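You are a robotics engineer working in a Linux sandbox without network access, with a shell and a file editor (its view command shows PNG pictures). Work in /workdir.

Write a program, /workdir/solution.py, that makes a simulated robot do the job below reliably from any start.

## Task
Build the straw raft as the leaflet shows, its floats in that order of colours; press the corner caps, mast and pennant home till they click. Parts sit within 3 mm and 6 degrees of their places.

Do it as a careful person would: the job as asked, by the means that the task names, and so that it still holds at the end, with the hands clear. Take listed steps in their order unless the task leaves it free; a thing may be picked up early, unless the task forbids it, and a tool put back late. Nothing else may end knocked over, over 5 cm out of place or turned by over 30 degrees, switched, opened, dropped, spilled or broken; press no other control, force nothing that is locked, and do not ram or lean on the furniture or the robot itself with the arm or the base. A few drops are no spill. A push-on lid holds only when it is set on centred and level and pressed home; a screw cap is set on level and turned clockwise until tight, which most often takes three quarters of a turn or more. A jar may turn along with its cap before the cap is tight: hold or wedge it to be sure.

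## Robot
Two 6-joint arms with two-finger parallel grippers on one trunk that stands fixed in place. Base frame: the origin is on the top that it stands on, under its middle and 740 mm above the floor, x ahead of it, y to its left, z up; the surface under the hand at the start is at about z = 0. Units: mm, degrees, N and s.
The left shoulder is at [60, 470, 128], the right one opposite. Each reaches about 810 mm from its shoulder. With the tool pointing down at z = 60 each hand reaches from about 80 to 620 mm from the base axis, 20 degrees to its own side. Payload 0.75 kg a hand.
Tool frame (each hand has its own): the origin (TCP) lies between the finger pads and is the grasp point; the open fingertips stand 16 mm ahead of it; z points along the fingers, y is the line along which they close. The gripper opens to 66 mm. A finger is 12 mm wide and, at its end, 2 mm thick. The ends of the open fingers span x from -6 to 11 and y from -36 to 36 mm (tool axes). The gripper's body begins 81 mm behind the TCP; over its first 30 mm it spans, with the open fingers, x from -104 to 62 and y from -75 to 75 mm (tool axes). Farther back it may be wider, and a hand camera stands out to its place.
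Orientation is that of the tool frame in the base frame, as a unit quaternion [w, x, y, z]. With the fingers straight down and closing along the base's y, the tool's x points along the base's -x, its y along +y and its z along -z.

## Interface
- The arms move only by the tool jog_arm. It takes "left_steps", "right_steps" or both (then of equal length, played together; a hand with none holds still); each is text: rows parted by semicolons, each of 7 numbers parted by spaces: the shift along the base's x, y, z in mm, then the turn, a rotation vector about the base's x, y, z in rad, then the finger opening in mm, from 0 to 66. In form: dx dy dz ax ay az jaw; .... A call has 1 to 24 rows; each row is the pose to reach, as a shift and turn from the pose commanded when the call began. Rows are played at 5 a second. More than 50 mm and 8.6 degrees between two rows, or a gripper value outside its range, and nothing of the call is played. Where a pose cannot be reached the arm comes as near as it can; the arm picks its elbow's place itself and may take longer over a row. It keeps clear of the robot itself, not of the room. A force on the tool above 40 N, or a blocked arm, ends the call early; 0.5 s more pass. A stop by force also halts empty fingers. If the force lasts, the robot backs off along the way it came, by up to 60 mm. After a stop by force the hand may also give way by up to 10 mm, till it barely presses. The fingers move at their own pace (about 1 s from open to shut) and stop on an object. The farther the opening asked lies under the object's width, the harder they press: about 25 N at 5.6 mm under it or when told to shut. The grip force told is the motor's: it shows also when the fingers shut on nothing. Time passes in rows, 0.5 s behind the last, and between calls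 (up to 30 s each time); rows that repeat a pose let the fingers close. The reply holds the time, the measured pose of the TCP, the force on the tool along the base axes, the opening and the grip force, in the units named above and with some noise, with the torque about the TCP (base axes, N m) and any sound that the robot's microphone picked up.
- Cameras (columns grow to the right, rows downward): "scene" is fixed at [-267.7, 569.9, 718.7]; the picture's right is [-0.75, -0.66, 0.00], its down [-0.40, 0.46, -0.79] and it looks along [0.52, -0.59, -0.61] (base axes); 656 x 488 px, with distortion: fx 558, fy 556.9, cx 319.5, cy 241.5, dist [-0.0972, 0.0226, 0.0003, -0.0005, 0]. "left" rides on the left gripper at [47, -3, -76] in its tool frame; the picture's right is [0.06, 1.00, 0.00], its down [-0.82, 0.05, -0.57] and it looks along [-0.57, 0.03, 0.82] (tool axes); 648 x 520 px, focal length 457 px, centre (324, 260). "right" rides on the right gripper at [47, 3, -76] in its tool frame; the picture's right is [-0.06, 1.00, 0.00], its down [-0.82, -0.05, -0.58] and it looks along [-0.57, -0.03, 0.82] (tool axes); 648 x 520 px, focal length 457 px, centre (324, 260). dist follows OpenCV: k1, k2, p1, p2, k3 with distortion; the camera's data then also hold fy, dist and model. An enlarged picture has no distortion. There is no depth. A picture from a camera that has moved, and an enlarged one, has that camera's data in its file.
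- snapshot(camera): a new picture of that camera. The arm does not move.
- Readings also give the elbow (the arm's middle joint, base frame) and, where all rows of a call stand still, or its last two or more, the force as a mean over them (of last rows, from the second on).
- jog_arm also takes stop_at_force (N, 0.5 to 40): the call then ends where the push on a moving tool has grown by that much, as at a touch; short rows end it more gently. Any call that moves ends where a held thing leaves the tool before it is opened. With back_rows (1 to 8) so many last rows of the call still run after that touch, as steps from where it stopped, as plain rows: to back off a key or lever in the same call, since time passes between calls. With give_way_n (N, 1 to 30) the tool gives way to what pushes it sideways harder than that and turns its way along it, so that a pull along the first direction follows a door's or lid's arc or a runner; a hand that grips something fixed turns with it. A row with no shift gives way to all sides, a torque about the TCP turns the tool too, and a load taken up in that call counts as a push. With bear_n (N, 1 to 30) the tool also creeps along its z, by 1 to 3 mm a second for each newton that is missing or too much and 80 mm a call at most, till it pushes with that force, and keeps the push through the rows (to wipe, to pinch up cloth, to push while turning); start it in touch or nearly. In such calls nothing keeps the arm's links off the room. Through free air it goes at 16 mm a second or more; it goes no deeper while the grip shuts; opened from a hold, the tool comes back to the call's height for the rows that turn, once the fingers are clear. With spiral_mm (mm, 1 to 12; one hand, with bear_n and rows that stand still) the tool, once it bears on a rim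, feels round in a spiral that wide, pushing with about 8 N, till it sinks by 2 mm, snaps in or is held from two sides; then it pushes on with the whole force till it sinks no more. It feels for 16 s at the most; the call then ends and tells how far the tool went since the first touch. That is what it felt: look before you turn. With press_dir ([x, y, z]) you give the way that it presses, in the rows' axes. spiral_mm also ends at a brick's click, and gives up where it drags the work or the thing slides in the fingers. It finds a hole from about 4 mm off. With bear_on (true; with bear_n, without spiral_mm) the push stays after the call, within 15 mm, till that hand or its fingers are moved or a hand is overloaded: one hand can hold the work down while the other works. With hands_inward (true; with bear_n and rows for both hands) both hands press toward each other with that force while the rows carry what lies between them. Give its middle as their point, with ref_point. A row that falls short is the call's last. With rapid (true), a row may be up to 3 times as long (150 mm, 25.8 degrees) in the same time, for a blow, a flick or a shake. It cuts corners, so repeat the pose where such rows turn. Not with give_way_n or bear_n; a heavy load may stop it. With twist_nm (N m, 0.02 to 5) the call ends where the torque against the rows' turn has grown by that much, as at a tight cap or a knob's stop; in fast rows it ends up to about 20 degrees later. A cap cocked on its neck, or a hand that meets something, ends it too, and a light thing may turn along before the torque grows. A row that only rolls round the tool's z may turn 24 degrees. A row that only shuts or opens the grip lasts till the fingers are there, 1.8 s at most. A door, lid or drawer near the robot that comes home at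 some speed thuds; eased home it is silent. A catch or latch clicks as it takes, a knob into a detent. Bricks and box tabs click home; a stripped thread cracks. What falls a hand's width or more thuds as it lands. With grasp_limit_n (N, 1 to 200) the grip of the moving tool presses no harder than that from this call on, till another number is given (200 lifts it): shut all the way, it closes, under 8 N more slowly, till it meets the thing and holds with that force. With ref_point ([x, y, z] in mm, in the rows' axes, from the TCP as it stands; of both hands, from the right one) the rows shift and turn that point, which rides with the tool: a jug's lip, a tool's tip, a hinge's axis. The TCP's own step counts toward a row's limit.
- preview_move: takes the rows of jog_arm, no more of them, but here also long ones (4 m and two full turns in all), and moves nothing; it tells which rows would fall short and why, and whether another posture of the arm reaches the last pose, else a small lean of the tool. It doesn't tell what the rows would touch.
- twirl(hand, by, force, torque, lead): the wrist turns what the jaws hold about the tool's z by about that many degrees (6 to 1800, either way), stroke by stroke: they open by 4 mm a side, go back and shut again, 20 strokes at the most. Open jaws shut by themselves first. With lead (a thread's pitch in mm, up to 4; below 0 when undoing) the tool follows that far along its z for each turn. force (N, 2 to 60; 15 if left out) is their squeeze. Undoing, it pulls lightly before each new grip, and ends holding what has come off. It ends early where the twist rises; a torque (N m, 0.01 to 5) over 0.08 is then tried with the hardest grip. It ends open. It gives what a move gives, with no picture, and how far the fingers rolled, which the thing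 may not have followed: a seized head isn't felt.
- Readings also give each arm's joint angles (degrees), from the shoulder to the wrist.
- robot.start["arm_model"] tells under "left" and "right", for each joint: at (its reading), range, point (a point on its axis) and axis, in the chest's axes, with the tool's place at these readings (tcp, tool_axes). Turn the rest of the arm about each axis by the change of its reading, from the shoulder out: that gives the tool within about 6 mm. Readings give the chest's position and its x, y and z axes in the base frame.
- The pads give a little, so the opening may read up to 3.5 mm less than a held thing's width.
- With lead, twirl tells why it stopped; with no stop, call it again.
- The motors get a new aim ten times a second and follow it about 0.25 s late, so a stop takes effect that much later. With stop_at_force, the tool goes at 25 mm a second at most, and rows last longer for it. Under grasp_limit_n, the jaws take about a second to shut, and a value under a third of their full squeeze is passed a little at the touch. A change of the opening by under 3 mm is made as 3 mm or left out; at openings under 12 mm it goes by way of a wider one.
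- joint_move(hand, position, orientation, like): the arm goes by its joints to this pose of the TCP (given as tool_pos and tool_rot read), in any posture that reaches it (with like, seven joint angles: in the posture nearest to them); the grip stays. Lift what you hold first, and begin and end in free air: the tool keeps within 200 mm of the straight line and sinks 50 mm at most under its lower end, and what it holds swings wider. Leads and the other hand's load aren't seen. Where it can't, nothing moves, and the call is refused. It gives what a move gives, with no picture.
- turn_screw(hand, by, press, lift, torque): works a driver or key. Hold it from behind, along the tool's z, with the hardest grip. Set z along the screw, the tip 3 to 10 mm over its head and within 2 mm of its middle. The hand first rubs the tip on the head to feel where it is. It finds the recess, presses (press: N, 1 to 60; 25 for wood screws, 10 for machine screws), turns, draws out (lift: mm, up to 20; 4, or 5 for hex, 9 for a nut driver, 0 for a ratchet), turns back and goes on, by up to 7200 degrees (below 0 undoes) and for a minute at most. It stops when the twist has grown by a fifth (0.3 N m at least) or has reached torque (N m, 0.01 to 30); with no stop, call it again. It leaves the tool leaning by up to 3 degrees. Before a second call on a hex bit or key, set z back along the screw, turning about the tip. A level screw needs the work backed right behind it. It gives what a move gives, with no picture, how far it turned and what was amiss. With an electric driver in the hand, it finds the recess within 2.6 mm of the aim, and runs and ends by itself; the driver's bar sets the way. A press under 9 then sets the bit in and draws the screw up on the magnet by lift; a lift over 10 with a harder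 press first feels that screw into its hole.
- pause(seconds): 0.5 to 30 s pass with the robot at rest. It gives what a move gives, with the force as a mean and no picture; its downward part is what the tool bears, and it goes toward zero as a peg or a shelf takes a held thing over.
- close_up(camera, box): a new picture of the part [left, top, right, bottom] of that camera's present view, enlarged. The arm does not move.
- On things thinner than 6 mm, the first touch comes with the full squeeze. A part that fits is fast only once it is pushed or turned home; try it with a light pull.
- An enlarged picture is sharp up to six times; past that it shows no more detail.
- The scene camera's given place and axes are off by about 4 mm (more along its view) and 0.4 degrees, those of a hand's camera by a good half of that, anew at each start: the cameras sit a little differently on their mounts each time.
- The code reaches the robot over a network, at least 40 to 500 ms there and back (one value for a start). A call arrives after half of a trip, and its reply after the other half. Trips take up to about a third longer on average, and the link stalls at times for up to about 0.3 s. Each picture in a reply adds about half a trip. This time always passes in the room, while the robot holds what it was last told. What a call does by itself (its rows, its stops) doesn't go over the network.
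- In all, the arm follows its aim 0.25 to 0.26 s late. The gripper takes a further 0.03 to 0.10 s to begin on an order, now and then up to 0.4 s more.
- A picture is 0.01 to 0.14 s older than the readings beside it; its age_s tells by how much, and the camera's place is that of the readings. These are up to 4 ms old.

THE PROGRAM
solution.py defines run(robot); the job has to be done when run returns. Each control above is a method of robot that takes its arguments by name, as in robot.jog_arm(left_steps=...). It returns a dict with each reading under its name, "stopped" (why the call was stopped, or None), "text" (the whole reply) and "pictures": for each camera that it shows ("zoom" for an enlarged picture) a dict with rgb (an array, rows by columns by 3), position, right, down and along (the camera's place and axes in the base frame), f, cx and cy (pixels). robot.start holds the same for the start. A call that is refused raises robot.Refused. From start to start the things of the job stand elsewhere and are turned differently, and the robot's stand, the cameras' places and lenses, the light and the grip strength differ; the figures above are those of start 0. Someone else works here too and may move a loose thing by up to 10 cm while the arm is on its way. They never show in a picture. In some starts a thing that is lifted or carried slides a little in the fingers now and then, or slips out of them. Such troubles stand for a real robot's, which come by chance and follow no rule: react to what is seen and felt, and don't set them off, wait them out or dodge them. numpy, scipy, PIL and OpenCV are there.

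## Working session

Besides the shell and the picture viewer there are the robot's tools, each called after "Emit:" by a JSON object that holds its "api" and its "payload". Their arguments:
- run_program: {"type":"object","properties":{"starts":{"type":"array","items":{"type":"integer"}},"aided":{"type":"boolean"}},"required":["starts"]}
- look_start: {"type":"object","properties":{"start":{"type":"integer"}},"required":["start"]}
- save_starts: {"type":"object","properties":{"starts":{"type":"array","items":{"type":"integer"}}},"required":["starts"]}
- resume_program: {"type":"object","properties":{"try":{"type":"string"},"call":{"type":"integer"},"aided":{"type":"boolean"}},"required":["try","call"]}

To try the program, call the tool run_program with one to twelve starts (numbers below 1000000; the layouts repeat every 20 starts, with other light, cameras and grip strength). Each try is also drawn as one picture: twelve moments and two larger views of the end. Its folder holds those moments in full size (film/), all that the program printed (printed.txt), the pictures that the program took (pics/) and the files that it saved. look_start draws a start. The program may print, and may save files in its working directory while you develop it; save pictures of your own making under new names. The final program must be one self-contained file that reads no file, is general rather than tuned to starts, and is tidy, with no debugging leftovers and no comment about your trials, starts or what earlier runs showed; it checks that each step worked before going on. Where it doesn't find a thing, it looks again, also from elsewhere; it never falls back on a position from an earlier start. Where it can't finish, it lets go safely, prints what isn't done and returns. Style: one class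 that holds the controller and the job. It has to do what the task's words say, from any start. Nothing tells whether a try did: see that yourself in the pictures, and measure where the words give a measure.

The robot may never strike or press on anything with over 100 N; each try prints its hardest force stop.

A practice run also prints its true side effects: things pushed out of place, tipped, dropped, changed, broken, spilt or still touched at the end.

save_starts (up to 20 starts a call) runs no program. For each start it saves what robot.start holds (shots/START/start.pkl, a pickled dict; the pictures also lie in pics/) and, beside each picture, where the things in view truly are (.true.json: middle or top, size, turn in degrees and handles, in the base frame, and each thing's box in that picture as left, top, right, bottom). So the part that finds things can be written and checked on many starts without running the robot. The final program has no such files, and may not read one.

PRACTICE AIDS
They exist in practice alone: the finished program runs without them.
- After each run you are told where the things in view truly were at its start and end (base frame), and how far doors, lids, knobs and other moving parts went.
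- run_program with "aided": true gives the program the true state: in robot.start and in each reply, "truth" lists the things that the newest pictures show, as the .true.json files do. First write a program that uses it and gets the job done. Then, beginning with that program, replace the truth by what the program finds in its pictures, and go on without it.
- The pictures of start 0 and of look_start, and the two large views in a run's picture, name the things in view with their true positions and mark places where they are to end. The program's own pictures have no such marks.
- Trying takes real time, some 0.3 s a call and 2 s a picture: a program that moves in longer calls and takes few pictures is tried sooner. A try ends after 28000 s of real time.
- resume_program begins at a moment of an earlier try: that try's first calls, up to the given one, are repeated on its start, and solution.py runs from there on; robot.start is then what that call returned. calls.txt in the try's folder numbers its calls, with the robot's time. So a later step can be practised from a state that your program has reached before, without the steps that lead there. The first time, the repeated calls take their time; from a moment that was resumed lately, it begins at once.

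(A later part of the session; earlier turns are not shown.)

```bash
cd /workdir; cmp solution.py dev/final_e.py && cmp solution.py runs/045_start182/solution.py && echo "same as tested"; grep -n -i -E "open\(|pickle|start [0-9]|trial|debug|truth" solution.py | head -3; grep -c "^class " solution.py; python3 - <<'E'
import cv2,numpy as np,glob,os
ims=[]
for s in (188,186,196,180,181,184,189,191,193,195,199,182):
    f=sorted(glob.glob(f'runs/045_start{s}/pics/*.png'),key=lambda p:int(os.path.basename(p).split('_')[0]))[-2:]
    for p in f:
        im=cv2.imread(p)[::-1,::-1]
        im=np.ascontiguousarray(cv2.resize(im[100:520,130:520],(325,350),interpolation=cv2.INTER_AREA))
        cv2.putText(im,f'{s} '+os.path.basename(p)[:-4].split('_')[1],(5,20),0,.6,(255,255,255),2); ims.append(im)
cv2.imwrite('dev/o.png',np.vstack([np.hstack(ims[i:i+6]) for i in range(0,24,6)]))
E
```

```text
same as tested
1
```

View /workdir/dev/o.png

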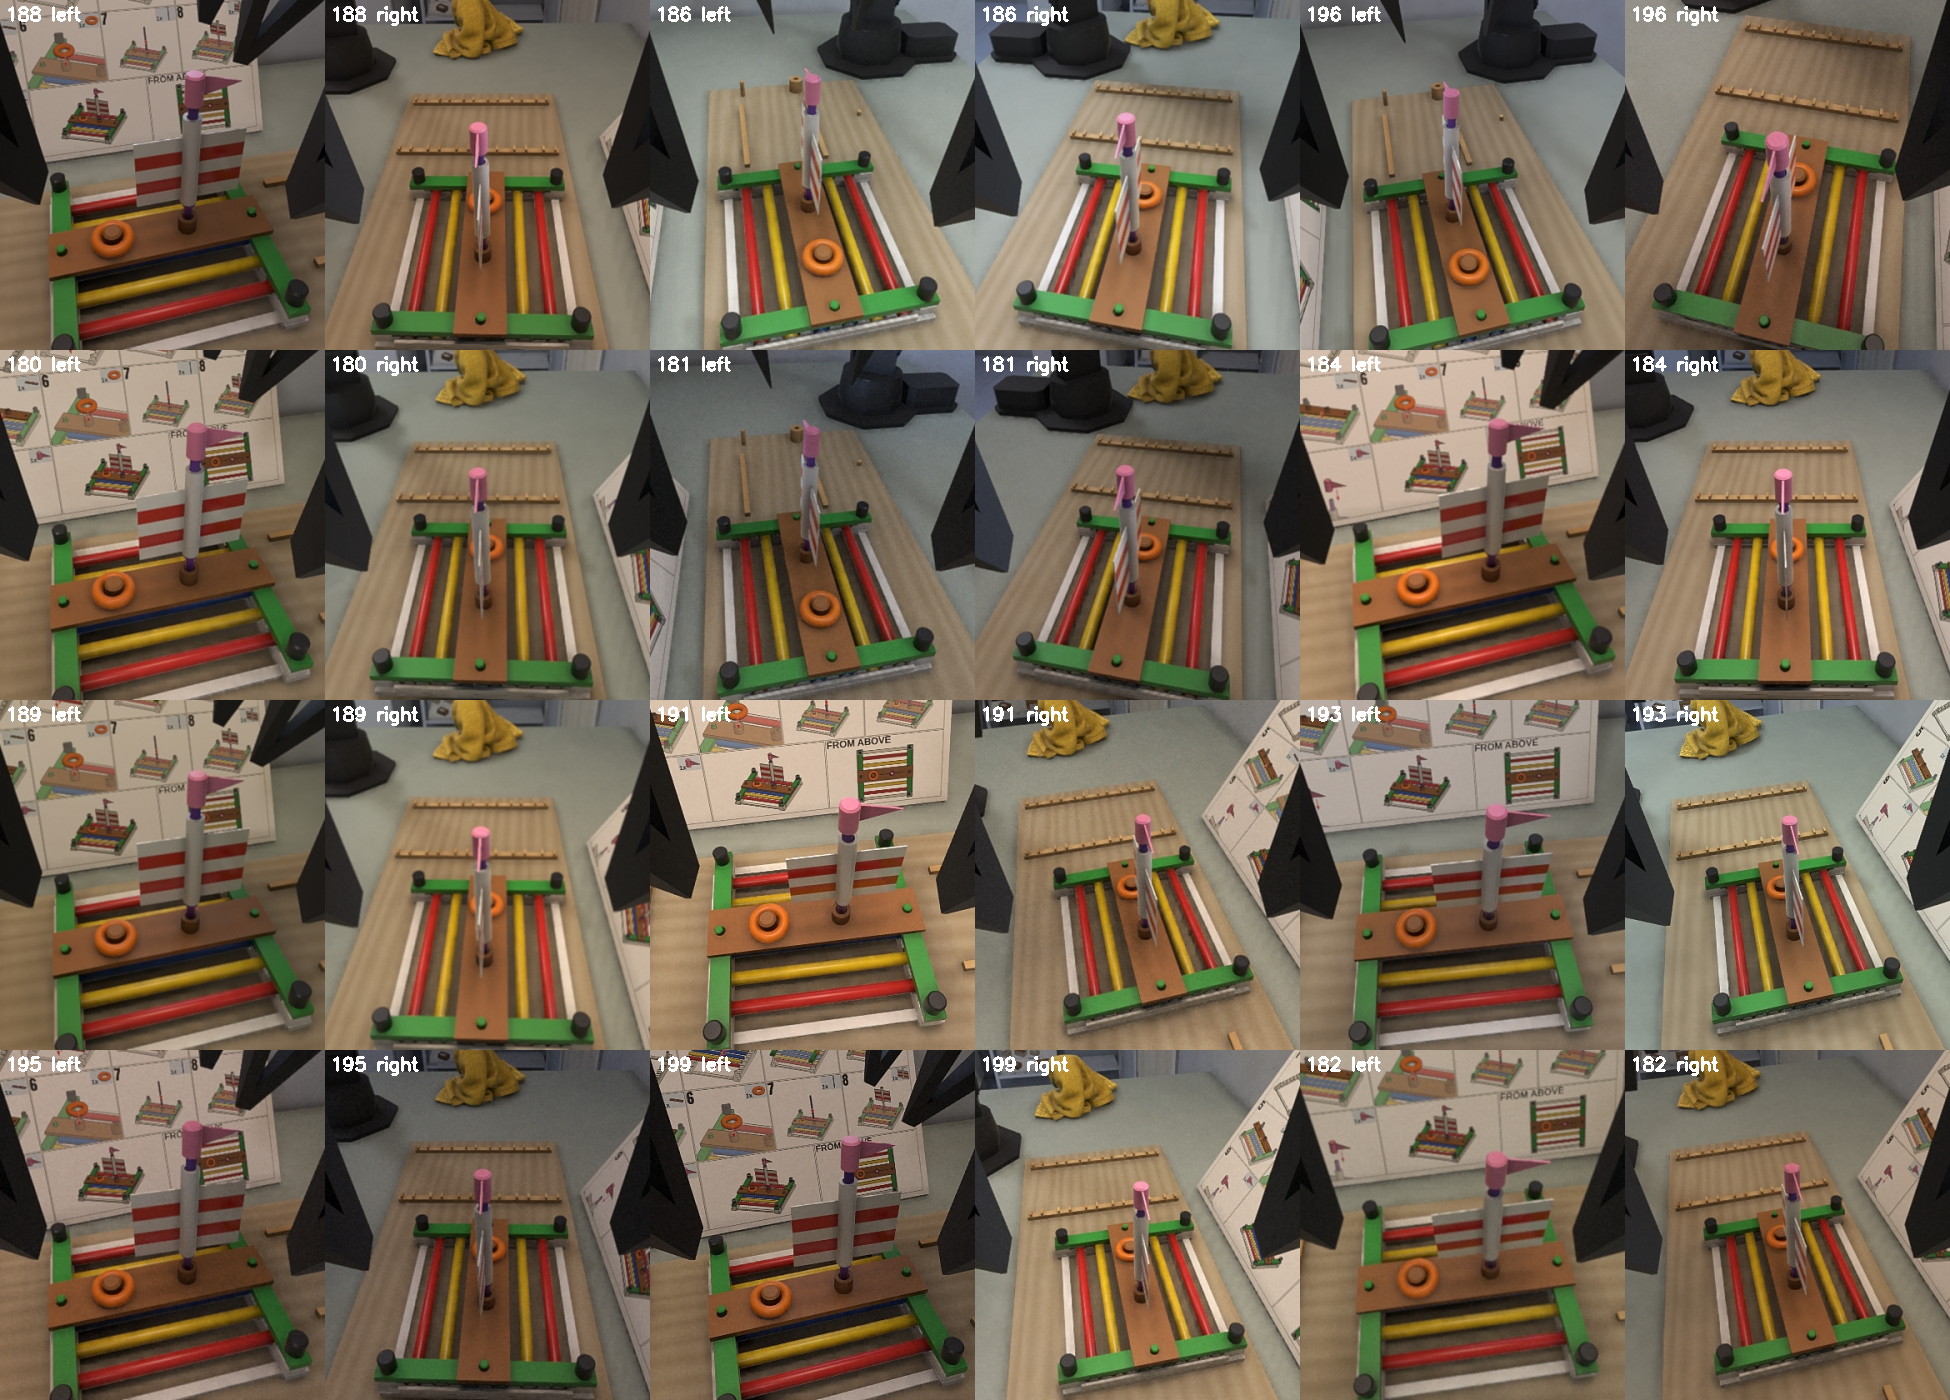

